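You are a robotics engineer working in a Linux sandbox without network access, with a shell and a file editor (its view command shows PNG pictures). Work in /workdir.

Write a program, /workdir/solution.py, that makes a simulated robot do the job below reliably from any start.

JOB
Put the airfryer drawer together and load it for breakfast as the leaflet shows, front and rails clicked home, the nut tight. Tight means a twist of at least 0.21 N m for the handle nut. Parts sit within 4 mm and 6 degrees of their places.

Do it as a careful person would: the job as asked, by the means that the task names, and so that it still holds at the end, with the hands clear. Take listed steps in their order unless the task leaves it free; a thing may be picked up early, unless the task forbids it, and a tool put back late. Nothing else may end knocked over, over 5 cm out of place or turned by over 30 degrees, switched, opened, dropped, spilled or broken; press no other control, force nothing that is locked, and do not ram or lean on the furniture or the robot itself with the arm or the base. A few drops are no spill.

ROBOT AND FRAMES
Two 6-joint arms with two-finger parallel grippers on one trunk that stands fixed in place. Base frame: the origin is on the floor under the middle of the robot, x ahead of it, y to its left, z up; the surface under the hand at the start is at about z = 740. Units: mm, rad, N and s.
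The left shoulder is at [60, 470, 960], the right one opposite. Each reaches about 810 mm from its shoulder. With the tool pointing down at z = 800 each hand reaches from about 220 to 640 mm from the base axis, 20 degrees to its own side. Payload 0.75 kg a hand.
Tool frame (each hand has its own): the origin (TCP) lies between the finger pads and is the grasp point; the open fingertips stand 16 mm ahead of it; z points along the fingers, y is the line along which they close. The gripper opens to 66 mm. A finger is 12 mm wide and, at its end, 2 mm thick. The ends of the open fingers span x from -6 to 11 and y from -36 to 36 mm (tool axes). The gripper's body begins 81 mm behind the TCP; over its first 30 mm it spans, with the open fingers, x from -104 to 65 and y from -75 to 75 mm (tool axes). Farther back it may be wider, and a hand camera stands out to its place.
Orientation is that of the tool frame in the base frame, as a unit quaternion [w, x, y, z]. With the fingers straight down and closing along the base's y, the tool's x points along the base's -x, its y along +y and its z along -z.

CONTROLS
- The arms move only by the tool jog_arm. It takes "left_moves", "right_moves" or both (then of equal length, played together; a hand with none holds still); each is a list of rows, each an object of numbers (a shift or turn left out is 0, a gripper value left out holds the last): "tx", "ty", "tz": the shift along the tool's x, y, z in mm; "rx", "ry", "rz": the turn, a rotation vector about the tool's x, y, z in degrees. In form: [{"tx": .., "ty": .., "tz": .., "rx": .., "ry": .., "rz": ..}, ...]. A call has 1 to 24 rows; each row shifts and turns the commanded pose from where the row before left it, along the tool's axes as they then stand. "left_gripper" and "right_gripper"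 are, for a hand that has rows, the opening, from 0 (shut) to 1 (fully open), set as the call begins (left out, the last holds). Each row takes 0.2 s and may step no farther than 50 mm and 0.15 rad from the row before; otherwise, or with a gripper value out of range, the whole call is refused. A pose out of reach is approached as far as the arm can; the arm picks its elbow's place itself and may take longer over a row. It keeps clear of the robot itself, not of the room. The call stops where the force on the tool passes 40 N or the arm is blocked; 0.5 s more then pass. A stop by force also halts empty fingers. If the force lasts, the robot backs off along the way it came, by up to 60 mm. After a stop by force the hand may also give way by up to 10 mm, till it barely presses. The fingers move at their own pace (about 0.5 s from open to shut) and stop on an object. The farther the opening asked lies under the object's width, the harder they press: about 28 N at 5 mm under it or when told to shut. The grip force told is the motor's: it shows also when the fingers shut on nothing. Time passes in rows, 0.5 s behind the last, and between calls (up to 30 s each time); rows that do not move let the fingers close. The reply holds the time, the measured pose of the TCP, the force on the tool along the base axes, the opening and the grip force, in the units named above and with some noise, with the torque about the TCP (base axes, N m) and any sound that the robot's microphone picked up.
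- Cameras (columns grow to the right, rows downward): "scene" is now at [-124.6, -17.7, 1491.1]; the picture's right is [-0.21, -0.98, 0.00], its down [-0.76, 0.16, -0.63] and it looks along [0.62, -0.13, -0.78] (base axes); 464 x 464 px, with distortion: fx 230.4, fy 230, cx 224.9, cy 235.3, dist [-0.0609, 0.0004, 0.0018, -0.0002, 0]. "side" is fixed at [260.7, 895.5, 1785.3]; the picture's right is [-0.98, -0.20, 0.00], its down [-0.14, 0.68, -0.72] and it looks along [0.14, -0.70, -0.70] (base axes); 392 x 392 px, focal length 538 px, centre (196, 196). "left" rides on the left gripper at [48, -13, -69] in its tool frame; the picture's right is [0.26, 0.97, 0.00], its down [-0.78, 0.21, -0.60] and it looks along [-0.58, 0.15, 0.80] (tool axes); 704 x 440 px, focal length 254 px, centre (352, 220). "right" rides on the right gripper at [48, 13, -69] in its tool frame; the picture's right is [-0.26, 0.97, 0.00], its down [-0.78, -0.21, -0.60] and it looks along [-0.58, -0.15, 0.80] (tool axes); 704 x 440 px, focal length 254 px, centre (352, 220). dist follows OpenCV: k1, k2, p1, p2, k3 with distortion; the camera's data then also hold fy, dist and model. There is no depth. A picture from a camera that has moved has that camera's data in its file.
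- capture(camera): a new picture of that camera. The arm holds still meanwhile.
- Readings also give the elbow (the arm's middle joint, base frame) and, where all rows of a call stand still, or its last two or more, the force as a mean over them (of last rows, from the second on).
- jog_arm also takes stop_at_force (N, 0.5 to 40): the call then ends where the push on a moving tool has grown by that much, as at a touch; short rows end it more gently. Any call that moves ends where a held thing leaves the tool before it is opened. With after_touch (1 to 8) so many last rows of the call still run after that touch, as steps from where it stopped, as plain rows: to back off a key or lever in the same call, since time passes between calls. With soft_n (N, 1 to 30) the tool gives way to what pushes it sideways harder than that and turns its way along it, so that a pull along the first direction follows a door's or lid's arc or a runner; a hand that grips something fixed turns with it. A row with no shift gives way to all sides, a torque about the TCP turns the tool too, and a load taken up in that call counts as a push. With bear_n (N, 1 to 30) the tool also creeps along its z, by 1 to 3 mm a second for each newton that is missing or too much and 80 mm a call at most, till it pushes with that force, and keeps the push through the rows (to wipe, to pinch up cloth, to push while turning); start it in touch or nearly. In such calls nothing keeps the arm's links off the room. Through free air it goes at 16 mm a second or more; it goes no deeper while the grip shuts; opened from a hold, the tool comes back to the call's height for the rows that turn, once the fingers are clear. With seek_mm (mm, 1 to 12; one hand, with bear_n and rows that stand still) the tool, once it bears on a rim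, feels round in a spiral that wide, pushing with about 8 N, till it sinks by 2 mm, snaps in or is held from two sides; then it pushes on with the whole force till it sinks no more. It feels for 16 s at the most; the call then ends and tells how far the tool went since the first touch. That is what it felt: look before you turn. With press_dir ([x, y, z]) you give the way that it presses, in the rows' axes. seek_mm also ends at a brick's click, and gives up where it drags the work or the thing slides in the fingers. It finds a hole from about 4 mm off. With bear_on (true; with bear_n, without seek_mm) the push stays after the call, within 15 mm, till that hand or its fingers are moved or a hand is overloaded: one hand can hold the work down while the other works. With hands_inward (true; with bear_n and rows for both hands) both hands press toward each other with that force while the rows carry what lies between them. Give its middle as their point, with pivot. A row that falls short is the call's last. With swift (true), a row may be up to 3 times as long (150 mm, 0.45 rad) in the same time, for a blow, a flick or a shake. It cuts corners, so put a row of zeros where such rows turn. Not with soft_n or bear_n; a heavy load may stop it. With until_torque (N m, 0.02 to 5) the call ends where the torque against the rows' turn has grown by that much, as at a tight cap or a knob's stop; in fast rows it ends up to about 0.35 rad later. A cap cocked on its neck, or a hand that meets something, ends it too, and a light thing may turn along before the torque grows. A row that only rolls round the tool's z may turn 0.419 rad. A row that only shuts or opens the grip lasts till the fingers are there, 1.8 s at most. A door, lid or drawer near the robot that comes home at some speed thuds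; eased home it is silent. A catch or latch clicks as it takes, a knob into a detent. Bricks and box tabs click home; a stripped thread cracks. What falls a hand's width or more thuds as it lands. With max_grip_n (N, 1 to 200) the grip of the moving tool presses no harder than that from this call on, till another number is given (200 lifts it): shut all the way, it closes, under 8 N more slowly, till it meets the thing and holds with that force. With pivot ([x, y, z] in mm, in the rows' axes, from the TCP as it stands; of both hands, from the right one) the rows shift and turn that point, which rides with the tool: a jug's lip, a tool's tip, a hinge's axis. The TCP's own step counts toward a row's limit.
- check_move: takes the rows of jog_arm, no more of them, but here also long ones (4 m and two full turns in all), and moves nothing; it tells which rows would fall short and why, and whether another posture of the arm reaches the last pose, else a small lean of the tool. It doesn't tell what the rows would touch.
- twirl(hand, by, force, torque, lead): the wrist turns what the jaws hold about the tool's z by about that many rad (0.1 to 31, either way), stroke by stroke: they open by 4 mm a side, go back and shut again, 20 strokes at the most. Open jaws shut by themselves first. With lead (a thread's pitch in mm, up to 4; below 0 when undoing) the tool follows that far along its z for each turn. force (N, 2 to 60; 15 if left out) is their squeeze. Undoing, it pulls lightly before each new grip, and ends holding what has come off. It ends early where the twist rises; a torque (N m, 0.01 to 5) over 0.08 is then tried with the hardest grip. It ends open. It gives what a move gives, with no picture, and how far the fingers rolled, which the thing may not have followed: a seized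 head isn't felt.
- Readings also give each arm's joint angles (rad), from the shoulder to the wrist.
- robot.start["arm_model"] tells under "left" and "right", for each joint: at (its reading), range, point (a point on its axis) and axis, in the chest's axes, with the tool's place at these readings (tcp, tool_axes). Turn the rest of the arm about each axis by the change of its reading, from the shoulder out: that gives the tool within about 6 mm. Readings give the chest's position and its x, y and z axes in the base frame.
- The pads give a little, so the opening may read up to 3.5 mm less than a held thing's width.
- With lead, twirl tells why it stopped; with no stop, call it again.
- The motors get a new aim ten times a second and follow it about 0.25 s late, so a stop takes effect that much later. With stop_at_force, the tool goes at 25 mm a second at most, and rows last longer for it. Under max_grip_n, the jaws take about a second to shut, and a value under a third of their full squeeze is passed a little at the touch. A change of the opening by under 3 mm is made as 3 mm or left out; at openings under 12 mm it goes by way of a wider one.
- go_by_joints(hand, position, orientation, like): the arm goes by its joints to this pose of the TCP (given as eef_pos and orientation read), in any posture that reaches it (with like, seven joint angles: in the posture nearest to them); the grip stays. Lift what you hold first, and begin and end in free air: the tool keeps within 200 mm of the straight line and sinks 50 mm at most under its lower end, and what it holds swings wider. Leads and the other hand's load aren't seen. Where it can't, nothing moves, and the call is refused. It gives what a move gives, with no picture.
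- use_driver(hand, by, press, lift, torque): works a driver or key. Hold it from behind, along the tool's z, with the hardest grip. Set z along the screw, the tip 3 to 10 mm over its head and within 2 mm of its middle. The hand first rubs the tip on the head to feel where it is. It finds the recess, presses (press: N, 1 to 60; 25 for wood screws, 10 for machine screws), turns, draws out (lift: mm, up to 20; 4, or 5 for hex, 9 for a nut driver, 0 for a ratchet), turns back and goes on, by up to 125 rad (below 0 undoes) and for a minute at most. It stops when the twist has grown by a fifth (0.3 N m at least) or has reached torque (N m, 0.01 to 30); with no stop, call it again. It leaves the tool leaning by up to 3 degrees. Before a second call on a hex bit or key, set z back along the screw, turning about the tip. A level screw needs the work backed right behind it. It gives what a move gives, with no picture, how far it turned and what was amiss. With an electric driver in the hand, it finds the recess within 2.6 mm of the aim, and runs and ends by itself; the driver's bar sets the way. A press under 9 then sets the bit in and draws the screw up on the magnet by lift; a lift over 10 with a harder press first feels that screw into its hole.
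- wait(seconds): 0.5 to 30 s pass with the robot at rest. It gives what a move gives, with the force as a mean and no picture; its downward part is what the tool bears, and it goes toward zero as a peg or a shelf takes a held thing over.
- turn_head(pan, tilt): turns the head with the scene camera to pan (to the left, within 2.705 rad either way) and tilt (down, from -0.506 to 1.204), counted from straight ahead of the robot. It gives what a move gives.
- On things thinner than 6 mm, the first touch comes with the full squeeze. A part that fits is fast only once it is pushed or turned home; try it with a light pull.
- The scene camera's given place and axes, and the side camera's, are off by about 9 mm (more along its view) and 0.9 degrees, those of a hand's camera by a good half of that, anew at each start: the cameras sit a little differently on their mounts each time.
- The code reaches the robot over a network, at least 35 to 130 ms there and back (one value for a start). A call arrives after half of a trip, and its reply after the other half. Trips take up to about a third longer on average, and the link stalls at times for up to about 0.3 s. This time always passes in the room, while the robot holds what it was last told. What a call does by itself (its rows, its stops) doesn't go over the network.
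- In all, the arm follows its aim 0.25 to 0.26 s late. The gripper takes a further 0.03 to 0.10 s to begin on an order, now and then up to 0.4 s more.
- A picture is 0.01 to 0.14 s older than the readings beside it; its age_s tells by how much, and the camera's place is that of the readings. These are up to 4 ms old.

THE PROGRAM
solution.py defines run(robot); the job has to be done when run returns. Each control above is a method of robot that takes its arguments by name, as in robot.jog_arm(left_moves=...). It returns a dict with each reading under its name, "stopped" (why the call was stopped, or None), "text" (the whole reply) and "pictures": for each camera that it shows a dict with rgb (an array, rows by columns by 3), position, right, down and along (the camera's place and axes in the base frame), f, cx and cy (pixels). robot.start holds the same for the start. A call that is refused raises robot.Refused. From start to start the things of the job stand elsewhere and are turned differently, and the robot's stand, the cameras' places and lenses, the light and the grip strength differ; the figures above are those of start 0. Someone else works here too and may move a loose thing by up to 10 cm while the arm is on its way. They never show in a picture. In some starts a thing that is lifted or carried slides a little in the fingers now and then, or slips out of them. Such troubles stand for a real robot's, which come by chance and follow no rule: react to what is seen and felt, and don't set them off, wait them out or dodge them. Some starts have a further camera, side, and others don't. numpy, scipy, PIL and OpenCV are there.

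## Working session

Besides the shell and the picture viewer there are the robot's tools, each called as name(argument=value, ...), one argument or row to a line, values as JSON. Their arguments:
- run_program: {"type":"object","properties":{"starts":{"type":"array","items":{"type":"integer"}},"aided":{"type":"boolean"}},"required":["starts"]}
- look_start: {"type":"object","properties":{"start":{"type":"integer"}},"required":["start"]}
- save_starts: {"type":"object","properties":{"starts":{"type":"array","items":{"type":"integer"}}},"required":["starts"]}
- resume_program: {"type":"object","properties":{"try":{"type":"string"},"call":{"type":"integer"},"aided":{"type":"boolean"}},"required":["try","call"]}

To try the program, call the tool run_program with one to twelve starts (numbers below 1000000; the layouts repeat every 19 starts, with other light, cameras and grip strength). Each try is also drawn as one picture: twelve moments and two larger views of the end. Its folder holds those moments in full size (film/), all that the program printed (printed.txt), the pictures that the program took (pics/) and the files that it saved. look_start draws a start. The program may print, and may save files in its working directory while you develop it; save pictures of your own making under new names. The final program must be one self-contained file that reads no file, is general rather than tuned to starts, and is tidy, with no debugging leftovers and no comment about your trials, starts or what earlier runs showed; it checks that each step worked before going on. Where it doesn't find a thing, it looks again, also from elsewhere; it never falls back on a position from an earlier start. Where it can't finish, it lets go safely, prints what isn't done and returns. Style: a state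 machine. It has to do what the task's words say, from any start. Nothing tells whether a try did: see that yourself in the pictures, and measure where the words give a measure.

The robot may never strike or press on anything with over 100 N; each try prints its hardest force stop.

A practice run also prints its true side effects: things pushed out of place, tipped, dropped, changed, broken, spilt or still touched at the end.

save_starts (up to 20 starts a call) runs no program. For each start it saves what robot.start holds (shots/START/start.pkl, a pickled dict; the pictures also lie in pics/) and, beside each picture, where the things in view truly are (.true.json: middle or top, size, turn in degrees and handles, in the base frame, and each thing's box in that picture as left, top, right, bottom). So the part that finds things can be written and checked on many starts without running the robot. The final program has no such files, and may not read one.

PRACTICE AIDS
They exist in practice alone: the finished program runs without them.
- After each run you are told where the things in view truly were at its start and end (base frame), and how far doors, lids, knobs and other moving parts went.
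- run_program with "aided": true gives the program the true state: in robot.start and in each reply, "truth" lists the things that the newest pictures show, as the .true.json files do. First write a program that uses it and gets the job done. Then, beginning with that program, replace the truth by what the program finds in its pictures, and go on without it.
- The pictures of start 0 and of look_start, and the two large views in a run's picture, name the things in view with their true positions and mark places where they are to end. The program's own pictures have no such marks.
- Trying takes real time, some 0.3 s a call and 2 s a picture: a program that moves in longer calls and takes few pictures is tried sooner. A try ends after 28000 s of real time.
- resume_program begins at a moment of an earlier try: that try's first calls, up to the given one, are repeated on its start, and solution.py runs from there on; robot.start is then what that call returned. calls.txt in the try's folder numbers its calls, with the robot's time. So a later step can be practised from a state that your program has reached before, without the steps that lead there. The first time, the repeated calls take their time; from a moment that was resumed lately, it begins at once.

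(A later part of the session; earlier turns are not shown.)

```bash
cd /workdir/src; cat c_parts.py; cat e_world.py
```

```text
# ---------------------------------------------------------------- the parts, each with its origin at its foot

TABLE_TOP, BOARD_TOP = 740., 748.
BOARD_HALF = np.array([450., 165.])
RACK_MIDDLE, RACK_HALF, RACK_RISE = np.array([345., 0.]), np.array([83., 40.]), 4.


def pan_shape():
    s = Shape(4.).outline(np.vstack([round_rectangle(94.9 - k, 79.9 - k, 11.5 - k, z)
                                     for k, z in ((5.5, 0), (1.6, 1.6), (0, 5.5), (0, 77.7))]), tone=-1)
    for k in (1, -1):
        s.block(box(-86.5, 86.5, k * 79.5, k * 77.5, 3, 77.6)).block(box(k * 94.5, k * 92.5, -71.5, 71.5, 3, 77.6))
        s.solid(box(105.5, 109.5, k * 28.2, k * 51.8, 9.8, 35.4))
        for j in (1, -1):
            s.block([(j * x, k * y, z) for x, y in ((94.5, 71.5), (91.5, 76.5), (86.5, 79.5), (86.5, 77.5), (92.5, 71.5))
                     for z in (3, 77.6)])
            s.block(box(j * 81.2, j * 84.6, k * 77, k * 80, 77.6, 83))
    return s.block(box(-92.5, 92.5, -77.5, 77.5, 2, 3)).solid(box(93, 118, -62, 62, 0, 9.8), tone=-1).done()


def front_shape():
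    s = Shape(4.).solid(box(-9.8, 9.7, -84.95, 84.95, -.3, 83.9), tone=-1).solid(box(9, 37.5, -13.5, 13.5, 22.5, 44), tone=-1)
    s.solid(lathe((2.7, 44), (2.7, 74.3), x=26.4, n=12), crease=0)
    return s.mark([(10, y, z) for y, z in ((-80, 72), (80, 72), (80, 79), (-80, 79))], (1, 0, 0), tone=1).done()


def handle_shape():
    shaft = np.vstack([round_rectangle(12.3 - k, 8.9 - k, 4.8 - k, x, n=4)[:, [2, 0, 1]] + [0, 0, 8.9]
                       for x, k in ((19.6, 0), (80.6, 0), (84, 1.5), (85.4, 4.5))])
    s = Shape(3.).solid(box(-14.5, 20.3, -13.9, 13.9, 0, 17.6), tone=-1).solid(shaft, tone=-1, crease=0)
    s.mark(ring(3.7, 17.6, n=12), tone=-1).mark(ring(3.7, 0, n=12), -UP, tone=-1)
    return s.mark(rectangle(30.4, 78.35, -7.95, 7.95, 17.9), tone=-1).done()


def nut_shape():
    s = Shape(3.).solid(lathe((14.95, 4.3), (14.95, 14.8))).block(lathe((7, 0), (7, 4.3), n=12))
    return s.mark(ring(3.25, 14.8, n=12), tone=-1).mark(ring(3.2, 0, n=12), -UP, tone=-1).done()


def plate_shape():
    s = Shape(4.).solid(box(-88.05, 88.05, -73.1, 73.1, 12, 15)).solid(box(-4.1, 4.1, -14.3, 14.3, 15, 49.8), tone=-1)
    for i, j in itertools.product((1, -1), repeat=2):
        s.mark(ring(21.5, 15, 45 * i, 36.1 * j)).block(box(78 * i, 82 * i, 63 * j, 67 * j, 0, 12))
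    return s.done()


def mould_shape():
    s = Shape(3.).solid(lathe((19.7, 0), (20.45, 20)), seam=20).solid(lathe((20.45, 20), (23.9, 39.4)), seam=20)
    return s.mark(ring(21., 39.5)).done()


def rail_shape():
    s = Shape(3.).solid(box(-80, 80, -5.3, 5.3, 0, 16))
    for a, b in zip((None, -60, -20, 20, 60), (-60, -20, 20, 60, None)):
        side = [(-80, 16), (-80, 26)] if a is None else [(a + 3, 16), (a + 3, 21), (a + 7, 26)]
        side += [(80, 16), (80, 26)] if b is None else [(b - 3, 16), (b - 3, 21), (b - 7, 26)]
        s.solid([(x, y, z) for x, z in side for y in (-1.9, 1.9)])
    return s.done()


def spit_shape():
    """Unlike the other parts, a spit has its origin in the middle of its sausage. Its axis is y."""
    def along_y(*steps, n):
        return lathe(*steps, n=n)[:, [0, 2, 1]]
    s = Shape(4.).solid(along_y(*[(r, k * y) for k in (1, -1) for r, y in ((4, 56.2), (8.5, 53.3), (11.1, 48.5))], n=20), crease=0)
    return s.solid(along_y((1.5, -91.5), (1.5, 99.5), n=8)).solid(along_y((3.7, -108.5), (3.7, -91.5), n=12), tone=-1).done()


def board_shape():
    """The board, with its origin on its top, and the two bars of the rack for the spits."""
    s = Shape(10.).solid(box(-450, 450, -165, 165, -8, 0), crease=0)
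    return s.block(box(261, 429, -78.5, -71.5, 0, 23)).block(box(261, 429, 71.5, 78.5, 0, 23)).done()


def finger_shape(k):
    """The finger on the side k of the tool's y, with the grip shut."""
    def section(z, x0, x1, inner, outer):
        return [(x, k * y, z) for x in (x0, x1) for y in (inner, outer)]
    s = Shape().block(section(16, -3.4, 6.4, 0, 1.8) + section(-28, -19, 15.3, 4.3, 21))
    s.block(section(-28, -19, 15.3, 4.3, 21) + section(-40, -24, 21, 5, 32) + section(-81, -32, 24, 7, 42))
    return s.done()


def wrist_shape():
    s = Shape(10.).block(box(-104, 65, -75, 75, -111, -81)).block(box(-50, 50, -55, 55, -230, -111))
    s.block([(x, y, z) for x, z in ((-45, -100), (-106, -96), (-118, -118), (-72, -140), (-45, -134)) for y in (-24, 24)])
    return s.block(box(32, 66, -30, 30, -85, -62)).done()


FINGERS = {k: finger_shape(k) for k in (1, -1)}
WRIST = wrist_shape()
FOREARM_SHAPE = Shape(25.).block(box(-38, 38, -38, 38, -30, 320)).done()


def hand_bodies(T, width):
    return [(FINGERS[k], T @ pose((0, k * width / 2, 0))) for k in (1, -1)] + [(WRIST, T)]


# Straight edges of a finger as its camera sees them: two ends, and the way from the dark side to the light one.
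FINGER_EDGES = np.array([[(6.4, .05, 16), (-3.4, .05, 16), (0, 0, 1)],
                         [(-4.02, .21, 14), (-19.67, 4.48, -30), (-1, 0, 0)],
                         [(6.86, 2.66, 14), (14.69, 19.72, -25), (1, 0, 0)],
                         [(.78, 2.21, -5), (6.51, 4.86, -33), (1, 0, 0)],
                         [(-1.05, 2.24, -5), (-9.85, 4.59, -30), (-1, 0, 0)]])


class Kind:
    """What is known beforehand of a kind of part.

    spots are points inside it, which have its colour in any picture; rests are the turns in which it can lie on a
    top, each with the period of its look about the vertical (0 where it is round). Some parts look the same from
    both ends but for a dark patch at one of them: badge holds points on that. Round parts have an axis."""

    def __init__(self, name, shape, spots=(), rests=(), middle=None, badge=None, axis=None):
        self.name, self.shape, self.spots, self.badge = name, shape, np.array(spots, float).reshape(-1, 3), badge
        self.middle, self.axis = shape.centre if middle is None else np.array(middle, float), axis
        self.rests = []
        for R, period in rests:
            foot = R @ self.middle * [1, 1, 0] + UP * (shape.all @ R[2]).min()
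            self.rests.append((pose(-foot, R), period * DEG))
        self.period = self.rests[0][1] if rests else 2 * np.pi
        self.twins = [pose(R=rz(a)) for a in np.arange(0, 6.28, self.period or np.pi / 12)]
        self.passable = name in ('front', 'handle', 'rail', 'spit')

    def alike(self, A, B, within=3.):
        """Whether two poses put the part in about the same place."""
        ends = self.shape.centre + np.eye(3) * self.shape.radius / 3
        return min(np.linalg.norm(apply(A @ twin, ends) - apply(B, ends), axis=1).max() for twin in self.twins) < within


UPRIGHT = np.eye(3)
KINDS = {kind.name: kind for kind in (
    Kind('board', board_shape()),
    Kind('pan', pan_shape(), [(x, y, 30) for x in (-70, 0, 70) for y in (-55, 0, 55)], [(UPRIGHT, 360)], (0, 0, 30),
         np.mgrid[104:115:5, -20:21:5, 10:11].reshape(3, -1).T),
    Kind('front', front_shape(), [(0, y, z) for y in (-65, 0, 65) for z in (15, 55)],
         [(ry(tilt * DEG), 360) for tilt in (0, -90, 38.5, 90, 106.5)], (0, 0, 42)),
    Kind('handle', handle_shape(), [(x, 0, 9) for x in (12, 25, 45, 65, 78)], [(UPRIGHT, 360)]),
    Kind('nut', nut_shape(), [(x, y, 9) for x in (-7, 7) for y in (-7, 7)], [(UPRIGHT, 0)], axis=UP),
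    Kind('plate', plate_shape(), [(0, y, z) for y in (-7, 7) for z in (28, 40)], [(UPRIGHT, 180)]),
    Kind('mould', mould_shape(), [(x, y, z) for x, y, z in ((0, 0, 8), (12, 0, 30), (-12, 0, 30), (0, 12, 30), (0, -12, 30))],
         [(UPRIGHT, 0)], axis=UP),
    Kind('rail', rail_shape(), [(x, 0, 9) for x in (-70, -35, 0, 35, 70)], [(UPRIGHT, 180), (rx(90 * DEG), 360)]),
    Kind('spit', spit_shape(), [(0, y, 0) for y in (-44, -22, 0, 22, 44)], [(UPRIGHT, 360)], (0, 0, 0),
         np.mgrid[0:1, -105:-94:2, 0:1].reshape(3, -1).T, EY))}
# ---------------------------------------------------------------- what is known: one Kalman filter over arms, cameras and parts

CENTRE = np.array([450., 0., 800.])


def spread(shift, turn):
    """Standard deviations of a nudge: mm and degrees, each as one number or three."""
    return np.r_[np.broadcast_to(shift, 3), np.broadcast_to(turn, 3) * DEG]


def hinged(sigma, lever):
    """The errors of a pose whose origin lies at lever from the point about which it may have turned."""
    return np.block([[np.eye(3), -skew(lever)], [np.zeros((3, 3)), np.eye(3)]]) * sigma


def twist(origin, R=np.eye(3)):
    """Turns a nudge about origin, along the axes R, into the same motion about CENTRE along the base's axes."""
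    return np.block([[R, skew(origin - CENTRE) @ R], [np.zeros((3, 3)), R]])


class Filter:
    """The errors of all frames as one vector, and its covariance."""

    def __init__(self):
        self.x, self.P = np.zeros(0), np.zeros((0, 0))

    def claim(self, sigma):
        n = len(self.x)
        self.x, self.P = np.pad(self.x, (0, len(sigma))), np.pad(self.P, (0, len(sigma)))
        block = slice(n, len(self.x))
        self.reset(block, sigma)
        return block

    def reset(self, block, sigma):
        self.x[block] = self.P[block] = self.P[:, block] = 0
        self.loosen(block, sigma)

    def loosen(self, block, sigma):
        """sigma holds standard deviations, or is a matrix with one independent error in each column."""
        self.P[block, block] += sigma @ sigma.T if np.ndim(sigma) == 2 else np.diag(np.square(sigma))

    def fade(self, block, keep, sigma):
        self.x[block] *= keep
        self.P[block] *= keep
        self.P[:, block] *= keep
        self.loosen(block, sigma * np.sqrt(1 - keep ** 2))


class Frame:
    """A pose that is fixed, within some error, in its parent's frame or else in the room."""

    def __init__(self, known, T, sigma, parent=None):
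        self.known, self.block = known, known.claim(sigma)
        self.nominal, self.parent = T, parent

    def put(self, T, sigma, parent=None):
        self.nominal, self.parent = T, parent
        self.known.reset(self.block, sigma)

    def loosen(self, sigma):
        self.known.loosen(self.block, sigma)

    @property
    def local(self):
        return nudge(self.nominal, self.known.x[self.block])

    @property
    def T(self):
        return self.parent.T @ self.local if self.parent else self.local

    def rides_on(self, other):
        return self.parent is other or (isinstance(self.parent, Frame) and self.parent.rides_on(other))

    @property
    def carried(self):
        return isinstance(self.parent, Hand) or (self.parent is not None and self.parent.carried)

    def motion(self):
        """How the frame moves about CENTRE with each entry of the filter's vector."""
        G = self.parent.motion() if self.parent else np.zeros((6, len(self.known.x)))
        G[:, self.block] += twist(self.T[:3, 3], self.parent.T[:3, :3] if self.parent else np.eye(3))
        return G


class Camera(Frame):
    white = np.full(3, 150.)


class Hand:
    """Where an arm's tool truly is: its joints have offsets and give under their load, and a rest changes as it moves."""

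    DRIFT = spread(2.2, .45)

    def __init__(self, known, arm):
        self.known, self.arm, self.last, self.parent = known, arm, arm.q, None
        self.held, self.grasp, self.sightings, self.shunned = None, None, 0, []
        self.offset = known.claim(np.array([1.2, 1.5, 1.5, 2.2, 2.2, 2.8]) * DEG)
        self.give = known.claim(np.array([.02, .5, .4, .3, .4, .2]) * DEG)
        self.drift = known.claim(self.DRIFT)
        right, down = [-.256 * arm.sign, .9667, 0], [-.7757, -.2054 * arm.sign, -.5967]
        self.mount = pose((47.8, 12.6 * arm.sign, -69.3), square_up(np.c_[right, down, np.cross(right, down)]))
        self.camera = Camera(known, self.mount, spread(5., .4), self)

    def see(self, C):
        """Takes the arm's present place from its camera's, whose offset from the tool's reading it learns meanwhile."""
        if self.arm.fresh:
            self.sightings += 1
            self.mount = blend(self.mount, inv(self.arm.forward(self.arm.q)) @ C, 1 / min(self.sightings, 30))
        self.arm.q, self.arm.fresh = self.arm.solve(C @ inv(self.mount)), False

    def load(self, q):
        """Each joint's load by the arm's weight, about 1 at the most."""
        T, axes, points = self.arm.chain(q)
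        weight = apply(T, (-5, 0, -100))
        return np.sum(np.cross(weight - points, -UP) * axes, 1) / [500, 500, 400, 100, 100, 10]

    def error(self, q):
        return self.known.x[self.offset] + self.known.x[self.give] * self.load(q)

    def pose_at(self, q):
        return nudge(self.arm.forward(q + self.error(q)), self.known.x[self.drift])

    def joints_for(self, T, near=None):
        """The readings at which the tool is truly at T."""
        q = self.arm.solve(nudge(T, -self.known.x[self.drift]), near)
        return q - self.error(q)

    @property
    def T(self):
        return self.pose_at(self.arm.q)

    def motion(self):
        T, axes, points = self.arm.chain(self.arm.q)
        G = np.zeros((6, len(self.known.x)))
        G[:, self.offset] = np.c_[np.cross(axes, CENTRE - points), axes].T
        G[:, self.give] = G[:, self.offset] * self.load(self.arm.q)
        G[:, self.drift] = twist(T[:3, 3])
        return G

    def loosen(self, sigma):
        self.known.loosen(self.drift, sigma)

    def catch_up(self, unsure=0.):
        """Forgets some of the changing error, by how far the joints have gone and by what else has happened."""
        gone = np.linalg.norm((self.arm.q - self.last) * [1, 1, 1, 1, 1, .5])
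        self.known.fade(self.drift, np.exp(-gone ** 2 / 2 - gone / 12 - unsure - .003), self.DRIFT)
        self.last = self.arm.q

    def misgivings(self, T):
        """How much each of many poses is like those at which the hand has met trouble."""
        return sum(np.exp(-np.sum(np.square((T - bad)[..., :3, :] / [.7, .7, .7, 70]), (-1, -2))) for bad in self.shunned)

    def bodies(self, T=None, width=None):
        """The shapes of the hand and their poses."""
        T, width = self.T if T is None else T, self.arm.width if width is None else width
        return hand_bodies(T, width) + [(FOREARM_SHAPE, self.arm.forearm(T))]


class Thing(Frame):
    """A part, or the board."""

    def __init__(self, known, kind, colour):
        super().__init__(known, np.eye(4), np.zeros(6))
        self.kind, self.colour, self.shape, self.found = KINDS[kind], colour, KINDS[kind].shape, False
        self.name, self.best, self.votes = f'{colour} {kind}' if kind == 'mould' else kind, None, 0.
        self.seat, self.came_from = None, None
        self.seated = self.fast = self.doubted = self.slid = False
        self.detours = self.misses = self.pushes = self.searches = self.shifts = self.stuck = 0

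    @property
    def middle(self):
        return apply(self.T, self.kind.middle)

    def put(self, T, sigma, parent=None):
        super().put(T, sigma, parent)
        self.found = True

    def turn_like(self, T):
        """Of the poses in which it looks the same, takes the one nearest to T."""
        step, axis, period = inv(self.T) @ T, self.kind.axis, self.kind.period
        if axis is None:
            turn = rz(period * round(yaw_of(step) / period))
        else:
            turn = rot(axis * (rotvec(step[:3, :3]) @ axis))
        self.nominal = self.nominal @ pose(R=turn)


class Seat:
    """Where a part belongs on its base, how far above that place it first meets the base, and under which height it
    has found its way in.

    Some parts are pushed home with a force, and for some the hand may feel about for the way in. Before it is
    lined up, a part waits a little aside of its entry, and over it. It is lowered toward a height beyond its place."""

    def __init__(self, base, place, entry, caught, push=0., feel=0., aside=0., over=22., play=1.2, beyond=7.):
        self.base, self.local = base, pose(place)
        self.entry, self.caught, self.push, self.feel, self.beyond = entry, caught, push, feel, beyond
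        self.waiting, self.play, self.costs = pose((aside, 0, entry + over)), play, None

    @property
    def T(self):
        return self.base.T @ self.local

    @property
    def goal(self):
        """The place once the base is exactly in its own."""
        return self.base.seat.goal @ self.local if self.base.seat else self.T

    def offset(self, part):
        return inv(self.T) @ part.T

    def height(self, part):
        return self.offset(part)[2, 3]

    def has_caught(self, part):
        """A part that is pushed home may also have slid down beside its seat."""
        offset = self.offset(part)
        return offset[2, 3] < self.caught and (not self.push or (np.hypot(*offset[:2, 3]) < 8 and offset[2, 2] > .97))

    def on(self, pan_pose):
        return (self.base.seat.on(pan_pose) if self.base.seat else pan_pose) @ self.local
```

```bash
cd /workdir/runs/076_start1025; grep -n "held thing" calls.txt | cut -c1-200; tail -75 calls.txt | cut -c1-110 | awk 'NR%3==0'; ls pics | wc -l; ls pics | tail -40 | tr '\n' ' '
```

```text
954 1717.0 s jog_arm
957 1725.4 s jog_arm
960 1736.3 s jog_arm
963 1745.1 s jog_arm
966 1748.2 s capture
969 1756.1 s capture
972 1771.5 s jog_arm
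975 1775.3 s capture
978 1785.3 s jog_arm
981 1793.3 s jog_arm
984 1803.9 s jog_arm
987 1807.6 s capture
990 1816.9 s capture
993 1825.6 s jog_arm
996 1834.4 s jog_arm
999 1842.2 s jog_arm
1002 1845.2 s capture
1005 1861.5 s jog_arm
1008 1866.0 s jog_arm
1011 1873.2 s jog_arm
1014 1876.6 s capture
1017 1886.9 s capture
1020 1893.8 s jog_arm
1023 1902.2 s jog_arm
1026 1912.8 s jog_arm
494
927_left.json 927_left.png 931_right.json 931_right.png 933_right.json 933_right.png 941_right.json 941_right.png 944_right.json 944_right.png 948_left.json 948_left.png 949_right.json 949_right.png 952_left.json 952_left.png 953_right.json 953_right.png 956_left.json 956_left.png 957_right.json 957_right.png 964_right.json 964_right.png 965_left.json 965_left.png 968_left.json 968_left.png 969_right.json 969_right.png 976_right.json 976_right.png 978_right.json 978_right.png 985_right.json 985_right.png 987_right.json 987_right.png 995_left.json 995_left.png 
```

```bash
cd /workdir/src; cat g_world.py; cat k_plan.py
```

```text
# ---------------------------------------------------------------- the world: hands, parts, and looking at them

AIM_PIXEL = np.array([0., -.38, 1.])


class World:
    def __init__(self, robot):
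        self.rig, self.known, self.rng = Rig(robot), Filter(), np.random.default_rng(0)
        self.hands = {side: Hand(self.known, arm) for side, arm in self.rig.arms.items()}
        self.scene_camera = None
        self.board, self.pan, self.front, self.handle, self.nut, self.plate = (Thing(self.known, *what) for what in (
            ('board', 'grey'), ('pan', 'dark'), ('front', 'dark'), ('handle', 'slate'), ('nut', 'red'), ('plate', 'black')))
        self.moulds = [Thing(self.known, 'mould', colour) for colour in ('teal', 'teal', 'orange', 'orange')]
        self.rails = [Thing(self.known, 'rail', 'grey') for _ in range(2)]
        self.spits = [Thing(self.known, 'spit', 'pink') for _ in range(4)]
        self.parts = [self.pan, self.front, self.plate, self.nut, *self.moulds, *self.spits, self.handle, *self.rails]
        self.leaflet = [self.front, self.handle, self.nut, self.plate, *self.moulds, *self.rails, *self.spits]
        self.front.seat = Seat(self.pan, (107.5, 0, 10), 25.4, 18., push=16., feel=4., aside=12., beyond=1.)
        self.handle.seat = Seat(self.front, (26.4, 0, 45), 30., 4.5, feel=5., aside=10., over=10.)
        self.nut.seat = Seat(self.front, (26.4, 0, 69), 6.5, 3.7, feel=6., aside=10., over=10.)
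        self.plate.seat = Seat(self.pan, (0, 0, 3.6), 68., 6., play=2.)
        for mould, (x, y) in zip(self.moulds, ((-45, 36), (45, -36), (45, 36), (-45, -36))):
            mould.seat = Seat(self.plate, (x, y, 0), 15., 6.)
        for rail, y in zip(self.rails, (78.5, -78.5)):
            rail.seat = Seat(self.pan, (0, y, 65.6), 17.4, 8., push=19., feel=3.)
        for spit, x in zip(self.spits, (-60, -20, 20, 60)):
            spit.seat = Seat(self.pan, (x, -.5, 83.3), 10., 4.5, beyond=4.)
        self.nut_tight = False

    @property
    def things(self):
        return [thing for thing in [self.board] + self.parts if thing.found]

    def binds(self, part):
        """Whether the part is the front, on the tongues of the pan. Lifted from there, it may take the pan along."""
        return part is self.front and part.seat.has_caught(part)

    def other(self, hand):
        return self.hands['left' if hand.arm.side == 'right' else 'right']

    def share_out(self):
        """Of two loose parts that are alike, the one more to the left gets the seat that is more to the left."""
        for a, b in (self.moulds[:2], self.moulds[2:], self.rails):
            crossed = (a.middle[1] - b.middle[1]) * (a.seat.T[1, 3] - b.seat.T[1, 3]) < 0
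            if crossed and all(part.found and part.parent is None and not part.misses for part in (a, b)):
                i, j = self.leaflet.index(a), self.leaflet.index(b)
                self.leaflet[i], self.leaflet[j], a.seat, b.seat = b, a, b.seat, a.seat

    def allow_for_shove(self, hand):
        """If a hand that looks down, where its readings are best known, seems far off them, it is the board that has been
        shifted, with all that lies on it."""
        drift, together = self.known.x[hand.drift][:2], np.zeros((len(self.known.x), 6))
        if np.linalg.norm(drift) > 15 and hand.T[2, 2] < -.7 and not self.other(hand).held:
            for thing in self.things:
                if thing.parent is None:
                    thing.nominal = pose((*-drift, 0)) @ thing.nominal
                    thing.loosen(spread((1., 1., 0), (0, 0, .5)))
                    together[thing.block] = hinged(spread((3., 3., 0), (0, 0, 1.)), thing.T[:3, 3] - CENTRE)
            self.known.loosen(slice(None), together)
            drift[:] = 0

    # room

    def obstacles(self, but=(), hands=None):
        """Shapes and poses of all that is known, but for some things or hands and what rides on them."""
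        bodies = [(thing.shape, thing.T) for thing in self.things if not any(thing is one or thing.rides_on(one) for one in but)]
        return bodies + [body for hand in (self.hands.values() if hands is None else hands) if hand not in but for body in hand.bodies()]

    def room(self, bodies, obstacles, enough=30., need=-np.inf):
        """How far bodies keep from obstacles, the table and what stands behind the board."""
        corners = np.vstack([apply(T, shape.all) for shape, T in bodies])
        least = min(enough, corners[:, 2].min() - TABLE_TOP)
        if self.board.found:
            behind = apply(inv(self.board.T), corners)
            least = min(least, np.min(BOARD_HALF[1] + 95 + .3 * behind[:, 2] - behind[:, 1]))
        return least_gap(bodies, obstacles, least, need)

    def clear(self, bodies, obstacles, need):
        return self.room(bodies, obstacles, need, need) >= need

    # pictures

    def take(self, hand=None):
        """A picture from a hand's camera, or from the head's."""
        name = hand.arm.side if hand else 'scene'
        data = self.rig.call('capture', camera=name)['pictures'][name]
        C = pose(data['position'], square_up(np.c_[data['right'], data['down'], data['along']]))
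        if hand:
            hand.see(C)
        elif self.scene_camera is None:
            self.scene_camera = Camera(self.known, C, spread(9., .8))
        for each in self.hands.values():
            each.catch_up()
        camera = hand.camera if hand else self.scene_camera
        camera.picture = Picture(data, camera)
        return camera.picture

    def in_view(self, picture, thing):
        """The edges of a thing that a picture should show."""
        C, T = picture.camera.T, thing.T
        edges = edges_of(thing.shape, apply(inv(T), C[:3, 3]), picture.focal[0])
        X = apply(inv(C) @ T, edges.point)
        edges = edges.pick((X[:, 2] > 25) & picture.within(picture.project(X)))
        blinds = [(other.shape, other.T, -.25) for other in self.things if other is not thing]
        for hand in self.hands.values():
            blinds += [(shape, B, 1.) for shape, B in hand.bodies()[:2 if picture.camera is hand.camera else 4]]
        for shape, B, margin in blinds:
            if len(edges):
                edges = edges.pick(~shape.hides(apply(inv(B), C[:3, 3]), apply(inv(B) @ T, edges.point), margin))
        return edges.thinned(260) if len(edges) else edges

    def views(self, hand, target, distance, heights=(90, 75, 60), rolls=range(0, 360, 20)):
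        """Poses of the tool from which its camera has target clear of the fingers, with their joint angles."""
        aim = unit(hand.camera.local[:3, :3] @ AIM_PIXEL)
        side = unit(np.cross(aim, UP))
        for height in heights:
            for bearing in range(0, 360, 30) if height < 90 else (0,):
                out = rz(bearing * DEG) @ ry(-height * DEG)[:, 0]
                level = rz(bearing * DEG)[:, 1]
                R0 = np.c_[-out, level, np.cross(-out, level)] @ np.c_[aim, side, np.cross(aim, side)].T
                for roll in rolls:
                    R = rot(out * roll * DEG) @ R0
                    T = pose(target + out * distance - R @ hand.camera.local[:3, 3], R)
                    q = hand.joints_for(T)
                    if hand.arm.reaches(T, q, 8):
                        yield T, q, (height, bearing)
# ---------------------------------------------------------------- planning how a part gets to its place

REGRASP, STANDOFF = 3., 85.
FAN = np.array([rz(a)[:2, 0] for a in np.arange(16) * np.pi / 8], np.float32)


class Plan:
    """A hand takes a part with a grasp, perhaps passes it on at a meeting, and it ends at target: its seat, or a spot
    that is noted in the board's frame."""

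    def __init__(self, cost, part, hand, grasp, twin, target, meeting=None, second=None):
        self.cost, self.part, self.hand, self.grasp, self.start = cost, part, hand, grasp, part.T @ twin
        self.target, self.meeting, self.second, self.final, self.spot = target, meeting, second, False, None


def cheapest(*plans):
    return min((plan for plan in plans if plan), key=lambda plan: plan.cost, default=None)


def in_order(costs, most):
    """The indices of the lowest finite costs, the lowest first."""
    order = np.argsort(costs, axis=None)[:most]
    return zip(*np.unravel_index(order[np.isfinite(costs.ravel()[order])], costs.shape))


def efforts(hand, grasps, poses, rise, taking=False):
    """For each pose of a part and each grasp, how awkward it is to hold or take the part there, and so high above."""
    T = np.asarray(poses)[:, None] @ np.array([grasp.take if taking else grasp.T for grasp in grasps])
    costs, near = np.full(T.shape[:2], np.inf), hand.arm.stretch(T) < REACH
    costs[near] = strain(hand, T[near])
    if rise:
        costs[near] += np.where(np.isfinite(strain(hand, lifted(T[near], rise))), 0, np.inf)
    return costs


def try_seats(world):
    """Notes for each seat the cost of each grasp, by the room that the parts before it leave to the fingers."""
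    near = [(world.pan.shape, np.eye(4))]
    for part in world.leaflet:
        T, costs = part.seat.on(np.eye(4)), []
        for grasp in GRASPS[part.kind.name]:
            room = min(least_gap(hand_bodies(backed(T @ grasp.T, way), grasp.release), near, 6., 1.) for way in (0, 25))
            costs.append(grasp.cost + (6 - room) / 4 if grasp.seats and room >= 1 else np.inf)
        part.seat.costs = np.array(costs)
        near.append((part.shape, T))


def seating_efforts(hand, part, seats, chosen=True):
    """For each pose of its seat and each chosen grasp, how awkward it is to put a part in."""
    grasps, usable = GRASPS[part.kind.name], np.flatnonzero(np.isfinite(part.seat.costs) & chosen)
    costs = np.full((len(seats), len(grasps)), np.inf)
    costs[:, usable] = efforts(hand, [grasps[g] for g in usable], seats, part.seat.entry + 22)
    return costs + part.seat.costs


def tightness(world, hand, part, T, grasp, near, taking=False):
    """A cost for how little room the fingers have to take or leave a part at T; infinite if there is none."""
    room, tool, width = (6., T @ grasp.take, grasp.opening) if taking else (6., T @ grasp.T, grasp.release)
    near = near + [(other.shape, T @ inv(part.T) @ other.T) for other in world.things if other.rides_on(part)]
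    for way in (0, 25, 55, STANDOFF) if taking else (0, 25, 55):
        bodies = hand.bodies(backed(tool, way), width)
        room = least_gap(bodies, near, room, .5)
        if room < .5 or not world.clear(bodies, [(world.board.shape, world.board.T)] + [(part.shape, T)] * (not grasp.inside), .2):
            return np.inf
    return (6 - room) / 4


def neighbours(world, part):
    return world.obstacles(but=(part, world.board), hands=())


def takes(world, part, hand):
    """For each grasp, the cost of taking a part from where it lies, and the twin of its pose that serves best."""
    grasps, twins, known, near = GRASPS[part.kind.name], part.kind.twins, {}, neighbours(world, part)
    if part.carried:
        return np.array([0 if grasp is hand.grasp else np.inf for grasp in grasps]), twins[:1] * len(grasps)
    costs = .5 * efforts(hand, grasps, part.T @ np.array(twins), 35, taking=True)
    for k, g in zip(*np.nonzero(np.isfinite(costs))):
        key = np.round(twins[k] @ grasps[g].take + .0123, 2).tobytes()
        if key not in known:
            known[key] = tightness(world, hand, part, part.T @ twins[k], grasps[g], near, taking=True)
        costs[k, g] += known[key]
    return costs.min(0), [twins[k] for k in costs.argmin(0)]


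def plan_direct(world, part, starts, targets, ends):
    """The best way for one hand; starts holds what takes tells, and ends the costs by target and grasp, for each hand."""
    grasps, near, best = GRASPS[part.kind.name], neighbours(world, part), None
    for hand, (costs, twins) in starts.items():
        total = costs + ends[hand]
        for t, g in in_order(total, 250):
            if best and total[t, g] >= best.cost:
                break
            cost = total[t, g] + tightness(world, hand, part, targets[t], grasps[g], near)
            if np.isfinite(cost):
                best = cheapest(best, Plan(cost, part, hand, grasps[g], twins[g], targets[t]))
    return best


def meetings(part):
    """Poses of a part in the air between the hands."""
    return np.array([pose((x, 0, 960), rz(yaw * DEG) @ ry(pitch * DEG) @ rx(roll * DEG)) @ pose(-part.kind.middle)
                     for x in (330, 400) for yaw in range(0, 360, 30) for pitch in (-25, 0, 25) for roll in range(0, 360, 45)])


def plan_handover(world, part, starts, targets, ends):
    """The best way on which one hand passes a part to the other."""
    grasps, places, near, best = GRASPS[part.kind.name], meetings(part), neighbours(world, part), None
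    there = {hand: efforts(hand, grasps, places, 0) for hand in world.hands.values()}
    tips, wrists = np.array([(grasp.point, apply(grasp.T, (-20, 0, -100))) for grasp in grasps]).swapaxes(0, 1)
    crowded = (np.linalg.norm(tips - tips[:, None], axis=2) < 30) | (np.linalg.norm(wrists - wrists[:, None], axis=2) < 155)
    for giver, (costs, twins) in starts.items():
        taker = world.other(giver)
        giving, taking = there[giver] + costs, there[taker] + ends[taker].min(0) + REGRASP
        pairs = np.array([(column[:, None] + taking).min(0) for column in giving.T])
        for a, b in in_order(np.where(crowded, np.inf, pairs), 1500):
            if best and pairs[a, b] >= best.cost:
                break
            first, second = grasps[a], grasps[b]
            place = places[np.argmin(giving[:, a] + taking[:, b])]
            if all(least_gap(giver.bodies(backed(place @ first.T, one), first.opening),
                             taker.bodies(backed(place @ second.T, other), second.opening), 12, 12) >= 12
                   for one, other in ((0, 0), (0, 30), (30, 0))):
                for t, in in_order(ends[taker][:, b], 10):
                    cost = (pairs[a, b] + ends[taker][t, b] - ends[taker][:, b].min()
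                            + tightness(world, taker, part, targets[t], second, near))
                    if np.isfinite(cost):
                        best = cheapest(best, Plan(cost, part, giver, first, twins[a], targets[t], place, second))
    return best


def plan_way(world, part, starts, targets, ends):
    plan = plan_direct(world, part, starts, targets, ends)
    if part.kind.passable and not (part.slid and part.carried) and (plan is None or plan.cost > REGRASP + 1):
        plan = cheapest(plan, plan_handover(world, part, starts, targets, ends))
    return plan


def ground(corners, step=12.):
    """Points all over the ground that lies under a convex body."""
    rim = cv2.convexHull(corners[:, :2].astype(np.float32))[:, 0].astype(float)
    edge = np.vstack([np.linspace(a, b, int(np.linalg.norm(b - a) / step) + 2)[:-1] for a, b in zip(rim, np.roll(rim, -1, 0))])
    points = np.vstack([edge.mean(0) + (edge - edge.mean(0)) * share for share in (1, .66, .33)])
< truncated lines 270-295 >
...t None else []
    for half in (1, -1):
        draws, found = world.rng.uniform((0, -1, -1), 1, (2500, 3)) * [half * BOARD_HALF[0], BOARD_HALF[1], np.pi], []
        for scatter in (1., .5, 0.):
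            seen_as = nudged(part.kind.rests[0][0], np.c_[draws[:, :2], np.zeros((len(draws), 3)), draws[:, 2]])
            on_board = corners @ seen_as[:, :2, :3].transpose(0, 2, 1) + seen_as[:, None, :2, 3]
            usable = np.all(np.abs(on_board) < BOARD_HALF - 10, (1, 2)) & ((B @ seen_as)[:, 0, 3] < 630)
            draws, poses = draws[usable], B @ seen_as[usable]
            room = np.min([ground_gaps(part.shape.all, poses, points) for points in taken], 0)
            found += [(T, np.square(max(0, 45 - gap) / 18)) for T, gap in zip(poses, room) if gap > 12]
            if len(found) > 150:
                break
            best = draws[distinct(draws * [1, 1, part.shape.radius], room, 30, 40)]
            draws = np.repeat(best, 25, 0) + world.rng.normal(size=(25 * len(best), 3)) * scatter * [15, 15, .25]
        spots += sorted(found, key=lambda spot: spot[1])[:220]
    return np.array([T for T, _ in spots]), np.array([cost for _, cost in spots])


def plan_aside(world, part, starts, seatings, reserved, station):
    """The best way to set a part down upright where it is out of the way, and easily taken once the pan is at its station."""
    spots, costs = free_spots(world, part, reserved)
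    if not len(spots):
        return None
    grasps, hands = GRASPS[part.kind.name], list(starts)
    there = {hand: .5 * efforts(hand, grasps, spots, 35) for hand in hands}
    by_detour = min(each.min() for each in seatings.values()) + 2 * REGRASP if part.detours < 2 else np.inf
    onward = np.array([there[hand] + np.minimum(seatings[hand], by_detour) for hand in hands])
    near = [(world.pan.shape, station)] + [(other.shape, other.seat.on(station)) for other in world.leaflet[:world.leaflet.index(part)][:2]]
    for k, spot in enumerate(spots):
        costs[k] += next((onward[h, k, g] for h, g in in_order(onward[:, k], 8)
                          if least_gap(hands[h].bodies(spot @ grasps[g].take, grasps[g].opening), near, 12., 12.) >= 12), np.inf)
    from_above = [grasp.cost if grasp.T[2, 2] < -.3 else np.inf for grasp in grasps]
    plan = plan_way(world, part, starts, spots, {hand: there[hand] + from_above + costs[:, None] for hand in hands})
    if plan:
        plan.spot = inv(world.board.T) @ plan.target
    return plan


def on_its_face(part):
    return part.kind.name == 'front' and part.parent is None and part.T[2, 0] < -.9


def rocking(T):
    """The poses of a front that lies on its face at T as it is rocked back over the edge of its boss."""
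    edge, heading = np.array([37.5, 0, 22.5]), rz(np.arctan2(-T[0, 1], T[1, 1]))
    foot = np.r_[apply(T, edge)[:2], apply(T, KINDS['front'].shape.all)[:, 2].min()]
    return [T] + [pose(foot, heading @ ry(tilt * DEG)) @ pose(-edge) for tilt in range(90, 49, -10)]


def sliding(T):
    """The poses of a front that lies on its face at T as it is pushed along by its foot."""
    return [pose(way * T[:3, 2] * [1, 1, 0]) @ T for way in range(0, 51, 10)]


def poking(T, poke):
    """The poses of the tool whose fingertips rock it or push it so."""
    steps = rocking(T) if poke in ROCKS else sliding(T)
    return np.array([pose(apply(step, poke.point) - apply(T, poke.point)) @ backed(T @ poke.T, 6) for step in steps])


def plan_poking(world, front):
    """The best way to rock back a front that lies on its face, where no grasp takes it, or else to give it room for that."""
    near = neighbours(world, front)
    for pokes, end in ((ROCKS, rocking(front.T)[-1]), (SHOVES, sliding(front.T)[-1])):
        if front.detours < 6 and least_gap([(front.shape, end)], near, 6., 6.) >= 6:
            plans = [Plan(poke.cost + strain(hand, tools).max(), front, hand, poke, np.eye(4), end)
                     for hand in world.hands.values() for poke in pokes for tools in [poking(front.T, poke)]
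                     if all(world.clear(hand.bodies(T, 0.), near, 6.) for T in tools)]
            plan = cheapest(*(plan for plan in plans if np.isfinite(plan.cost)))
            if plan:
                return plan
    return None


def plan_clearing(world, part, way, wanted=()):
    """The best way to take a part out of the way on which the pan is to be dragged, and off other ground that is wanted."""
    if on_its_face(part):
        return plan_poking(world, part)
    starts = {hand: takes(world, part, hand) for hand in world.hands.values()}
    seatings = {hand: np.minimum(seating_efforts(hand, part, [part.seat.on(way[-1])]), 20) for hand in starts}
    reserved = np.vstack([ground(apply(T, world.pan.shape.all), 25) for T in way] + [drawer_ground(way[-1], part), *wanted])
    return plan_aside(world, part, starts, seatings, reserved, way[-1])


def plan_fitting(world, part):
    """The best way to put a part into its seat, or else somewhere from where it can be put there."""
    if on_its_face(part):
        return plan_poking(world, part)
    starts, near = {hand: takes(world, part, hand) for hand in world.hands.values()}, neighbours(world, part)
    seatings = {hand: seating_efforts(hand, part, [part.seat.T]) for hand in starts}
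    for hand, costs in seatings.items():
        for g in np.flatnonzero(np.isfinite(costs)):
            costs[0, g] += np.inf if np.isinf(tightness(world, hand, part, part.seat.T, GRASPS[part.kind.name][g], near)) else 0
    plan = (plan_direct if world.binds(part) else plan_way)(world, part, starts, [part.seat.T], seatings)
    if plan:
        plan.final = True
    awkward = plan is None or plan.cost > REGRASP + min(costs.min() for costs in seatings.values()) + 1
    if awkward and part.detours < 6 and not world.binds(part):
        detour = plan_aside(world, part, starts, seatings, drawer_ground(world.pan.T, part), world.pan.T)
        if detour:
            detour.cost += REGRASP + 2 * part.detours
        plan = cheapest(plan, detour)
    return plan


def plan_making_room(world, part):
    """The best way to take away one of the nearest loose parts without which there would be a way for this one."""
    others = [other for other in world.parts if other.found and other.parent is None and other.detours < 4
              and other not in (part, world.pan, *world.spits)]
    plan, hidden = None, []
    for other in sorted(others, key=lambda other: np.linalg.norm(other.middle - part.middle)):
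        hidden.append(other)
        other.found = False
        plan = plan_fitting(world, part)
        if plan:
            break
    for other in hidden:
        other.found = True
    if plan is None:
        return None
    wanted = [ground(apply(T, part.shape.all)) for T in (plan.start, plan.target)]
    hidden.sort(key=lambda other: ground_gaps(other.shape.all, other.T[None], np.vstack(wanted))[0])
    return next(filter(None, (plan_clearing(world, other, [world.pan.T], wanted) for other in hidden[:3])), None)


# ---------------------------------------------------------------- planning where the pan goes

DRAWER = np.vstack([box(-95, 118, -85, 85, 0, 1), box(118, 222, -20, 20, 0, 1)])
STRIDE, SWING, FIRST_DRAG, SECOND_DRAG = 20., 15 * DEG, 1.2, 14.
CLEARING = {'rail': 1., 'mould': 2., 'nut': 2., 'handle': 2.5, 'front': 9., 'plate': 5., 'spit': 30., 'board': 99.}
DETOUR = {'rail': .5, 'mould': 3., 'nut': 3., 'handle': 3., 'front': 4., 'plate': 8., 'spit': 6.}


def elbow_room(part):
    """How far a loose part should lie from the drawer."""
    return 42. if part.kind.name == 'rail' else 16.


def drawer_ground(T, part):
    """The ground on which a part is not to be put with the drawer at T."""
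    return ground(apply(T, (DRAWER[:, None] + np.c_[FAN, np.zeros(len(FAN))] * (elbow_room(part) - 8)).reshape(-1, 3)))


def nut_grips(seat):
    """The two poses of the tool from which the nut is turned, with the fingers clear of the front."""
    return np.array([seat @ pose((0, 0, 13), rz(a) @ DOWN) @ pose(-PAD * UP) for a in (np.pi, 0)])


def fitting_costs(world, part, poses):
    """How awkward it would be to put a part in with the pan in each of many poses, with one grasp or by a detour."""
    seats, least, direct, anyhow = part.seat.on(poses), part.seat.costs.min(), [], []
    hands = sorted(world.hands.values(), key=lambda hand: np.linalg.norm(hand.arm.shoulder - part.middle))
    all_round = part.kind.period == 0 or not part.found
    for hand in hands[:1] if all_round else hands:
        taking = np.where(part.seat.costs < least + 1.05, 0, np.inf) if all_round else takes(world, part, hand)[0]
        seating = seating_efforts(hand, part, seats, np.isfinite(taking) | (part.seat.costs < least + 1.05))
        direct.append((taking + seating).min(1))
        anyhow.append(seating.min(1))
    return np.minimum(np.min(direct, 0), np.min(anyhow, 0) + DETOUR[part.kind.name] * (1 + part.stuck)) - least


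def station_costs(world, poses):
    """How awkward the work that is left would be with the pan in each of many poses. It may be dragged on before it is loaded."""
    building, costs = (sum((np.minimum(fitting_costs(world, part, poses), 25 * (1 + part.stuck)) * (1.5 if part.seat.feel else 1)
                            for part in parts if not part.seated), np.zeros(len(poses)))
                       for parts in (world.leaflet[:3], world.leaflet[3:]))
    if not world.nut_tight:
        grips = nut_grips(world.nut.seat.on(poses))
        turning = np.min([strain(hand, grips).min(0) for hand in world.hands.values()], 0)
        costs = np.minimum(costs, costs.min() + SECOND_DRAG + (costs - costs.min()) / 20) + building + np.minimum(turning, 30)
    seen_as = inv(world.board.T) @ poses
    pressed = np.array([(112, 0, 0), (-70, 78, 0), (70, 78, 0), (-70, -78, 0), (70, -78, 0)])[:, None]
    beyond = np.abs(np.sum(seen_as[:, :2, :3] * pressed[:, None], -1) + seen_as[:, :2, 3]) - BOARD_HALF
    return costs + np.maximum(beyond.max((0, 2)) + 4, 0) / 3


def plan_drag(world, fixed, reluctance, hemmed=None):
    """The way on which the pan is best dragged to where both hands can work in it, or else away from a part that it
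    hems in, and the parts that are in that way."""
    pan, start = world.pan, world.pan.T
    origin = np.r_[start[:2, 3], yaw_of(start)]
    xs = range(min(0, int((355 - origin[0]) / STRIDE)), max(3, int((520 - origin[0]) / STRIDE) + 1))
    ys = range(min(-3, int((-160 - origin[1]) / STRIDE)), max(3, int((160 - origin[1]) / STRIDE)) + 1)
    nodes = list(itertools.product(xs, ys, range(24)))
    index, places = {node: k for k, node in enumerate(nodes)}, origin + np.array(nodes) * [STRIDE, STRIDE, SWING]
    poses = nudged(pose((0, 0, BOARD_TOP)), np.c_[places[:, :2], np.zeros((len(nodes), 3)), places[:, 2]])
    first, taken = index[0, 0, 0], grounds(world, pan)
    body = np.vstack([apply(inv(start) @ thing.T, thing.shape.all) for thing in world.things if thing is pan or thing.rides_on(pan)])
    gone = np.linalg.norm(places[:, :2] - origin[:2], axis=1) + 100 * np.abs(wrap(places[:, 2] - origin[2]))
    gaps = np.array([ground_gaps(body, poses, points) for points in taken.values()])
    blocked, narrow = gaps < np.minimum(16, gaps[:, first, None] - 1 + .05 * gone), np.clip(1 - gaps / 36, 0, 1)
    behind = np.max((inv(world.board.T) @ poses)[:, 1] @ np.c_[body, np.ones(len(body))].T, 1)
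    allowed = (behind < max(behind[first] + 5, BOARD_HALF[1] + 40)) & (places[:, 0] < max(origin[0], 600) + 1)
    if hemmed:
        stations = np.flatnonzero(gaps[list(taken).index(hemmed)] > 55)
        endings, crowded = dict.fromkeys(stations, 0.), dict(zip(stations, blocked[:, stations].T))
    else:
        stations = np.flatnonzero((places[:, 0] < 480) & (np.abs(places[:, 1]) < 100) | (np.arange(len(nodes)) == first))
        endings = dict(zip(stations, station_costs(world, poses[stations])))
        crowded = dict(zip(stations, np.array([ground_gaps(DRAWER, poses[stations], points) < elbow_room(thing)
                                               for thing, points in taken.items()]).T))
    prices = np.array([CLEARING['board' if thing in (*fixed, hemmed) else thing.kind.name] for thing in taken])
    queue, reached, best = [(0., first, first, np.zeros(len(taken), bool))], {}, (np.inf, first, np.zeros(len(taken), bool))
    offers = {first: 0.}
    while queue and queue[0][0] < best[0]:
        cost, k, before, moved = heapq.heappop(queue)
        if k in reached:
            continue
        reached[k] = before
        if k in endings:
            total = cost + endings[k] + prices @ (crowded[k] & ~moved)
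            best = (total, k, moved | crowded[k]) if total < best[0] else best
        for step in itertools.product((-1, 0, 1), repeat=3):
            n = index.get((nodes[k][0] + step[0], nodes[k][1] + step[1], (nodes[k][2] + step[2]) % 24))
            if n is not None and n not in reached and allowed[n]:
                far = 1 + max(0, places[n, 0] - 450) / 80
                offer = (cost + .04 * np.hypot(step[0], step[1]) + .07 * far * abs(step[2]) + reluctance * (k == first)
                         + prices @ (blocked[:, n] & ~moved) + .15 * narrow[:, n] @ ~moved)
                if offer < offers.get(n, np.inf):
                    offers[n] = offer
                    heapq.heappush(queue, (offer, n, k, moved | blocked[:, n]))
    way = [best[1]]
    while way[-1] != first:
        way.append(reached[way[-1]])
    blockers = [thing for thing, moved in zip(taken, best[2]) if moved and thing not in (*fixed, hemmed)]
    return poses[way[::-1]], sorted(blockers, key=lambda thing: -CLEARING[thing.kind.name])


def hems_in(T, part):
    """Whether the pan at T leaves the fingers little room beside a part."""
    return ground_gaps(KINDS['pan'].shape.all, T[None], ground(apply(part.T, part.shape.all)))[0] < 42


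def plan_pull(world, way):
    """The hand and the grasp that take the pan farthest along its way, and the part of it that they cover, in the board's frame."""
    pan, near, options = world.pan, neighbours(world, world.pan), []
    for hand in world.hands.values():
        grasps = GRASPS['pan']
        costs = efforts(hand, grasps, way, 5) + [grasp.cost for grasp in grasps]
        costs[0, np.isinf(efforts(hand, grasps, way[:1], 35)[0])] = np.inf
        rolls = hand.arm.solve(way[:, None] @ np.array([grasp.T for grasp in grasps]))
        costs[1:][np.abs(np.diff(rolls, axis=0)).max(2) > .8] = np.inf
        worst = np.maximum.accumulate(costs)
        merits = .5 * worst - np.arange(len(way))[:, None] * 4 / len(way)
        for k, g in in_order(merits[1:], 400):
            options.append((merits[k + 1, g], len(options), hand, grasps[g], k + 2))
    for _, _, hand, grasp, n in sorted(options):
        if all(np.isfinite(tightness(world, hand, pan, T, grasp, near, taking=True)) for T in way[:n]):
            return hand, grasp, inv(world.board.T) @ way[1:n]
    raise Trouble('neither hand can get hold of the pan')
```

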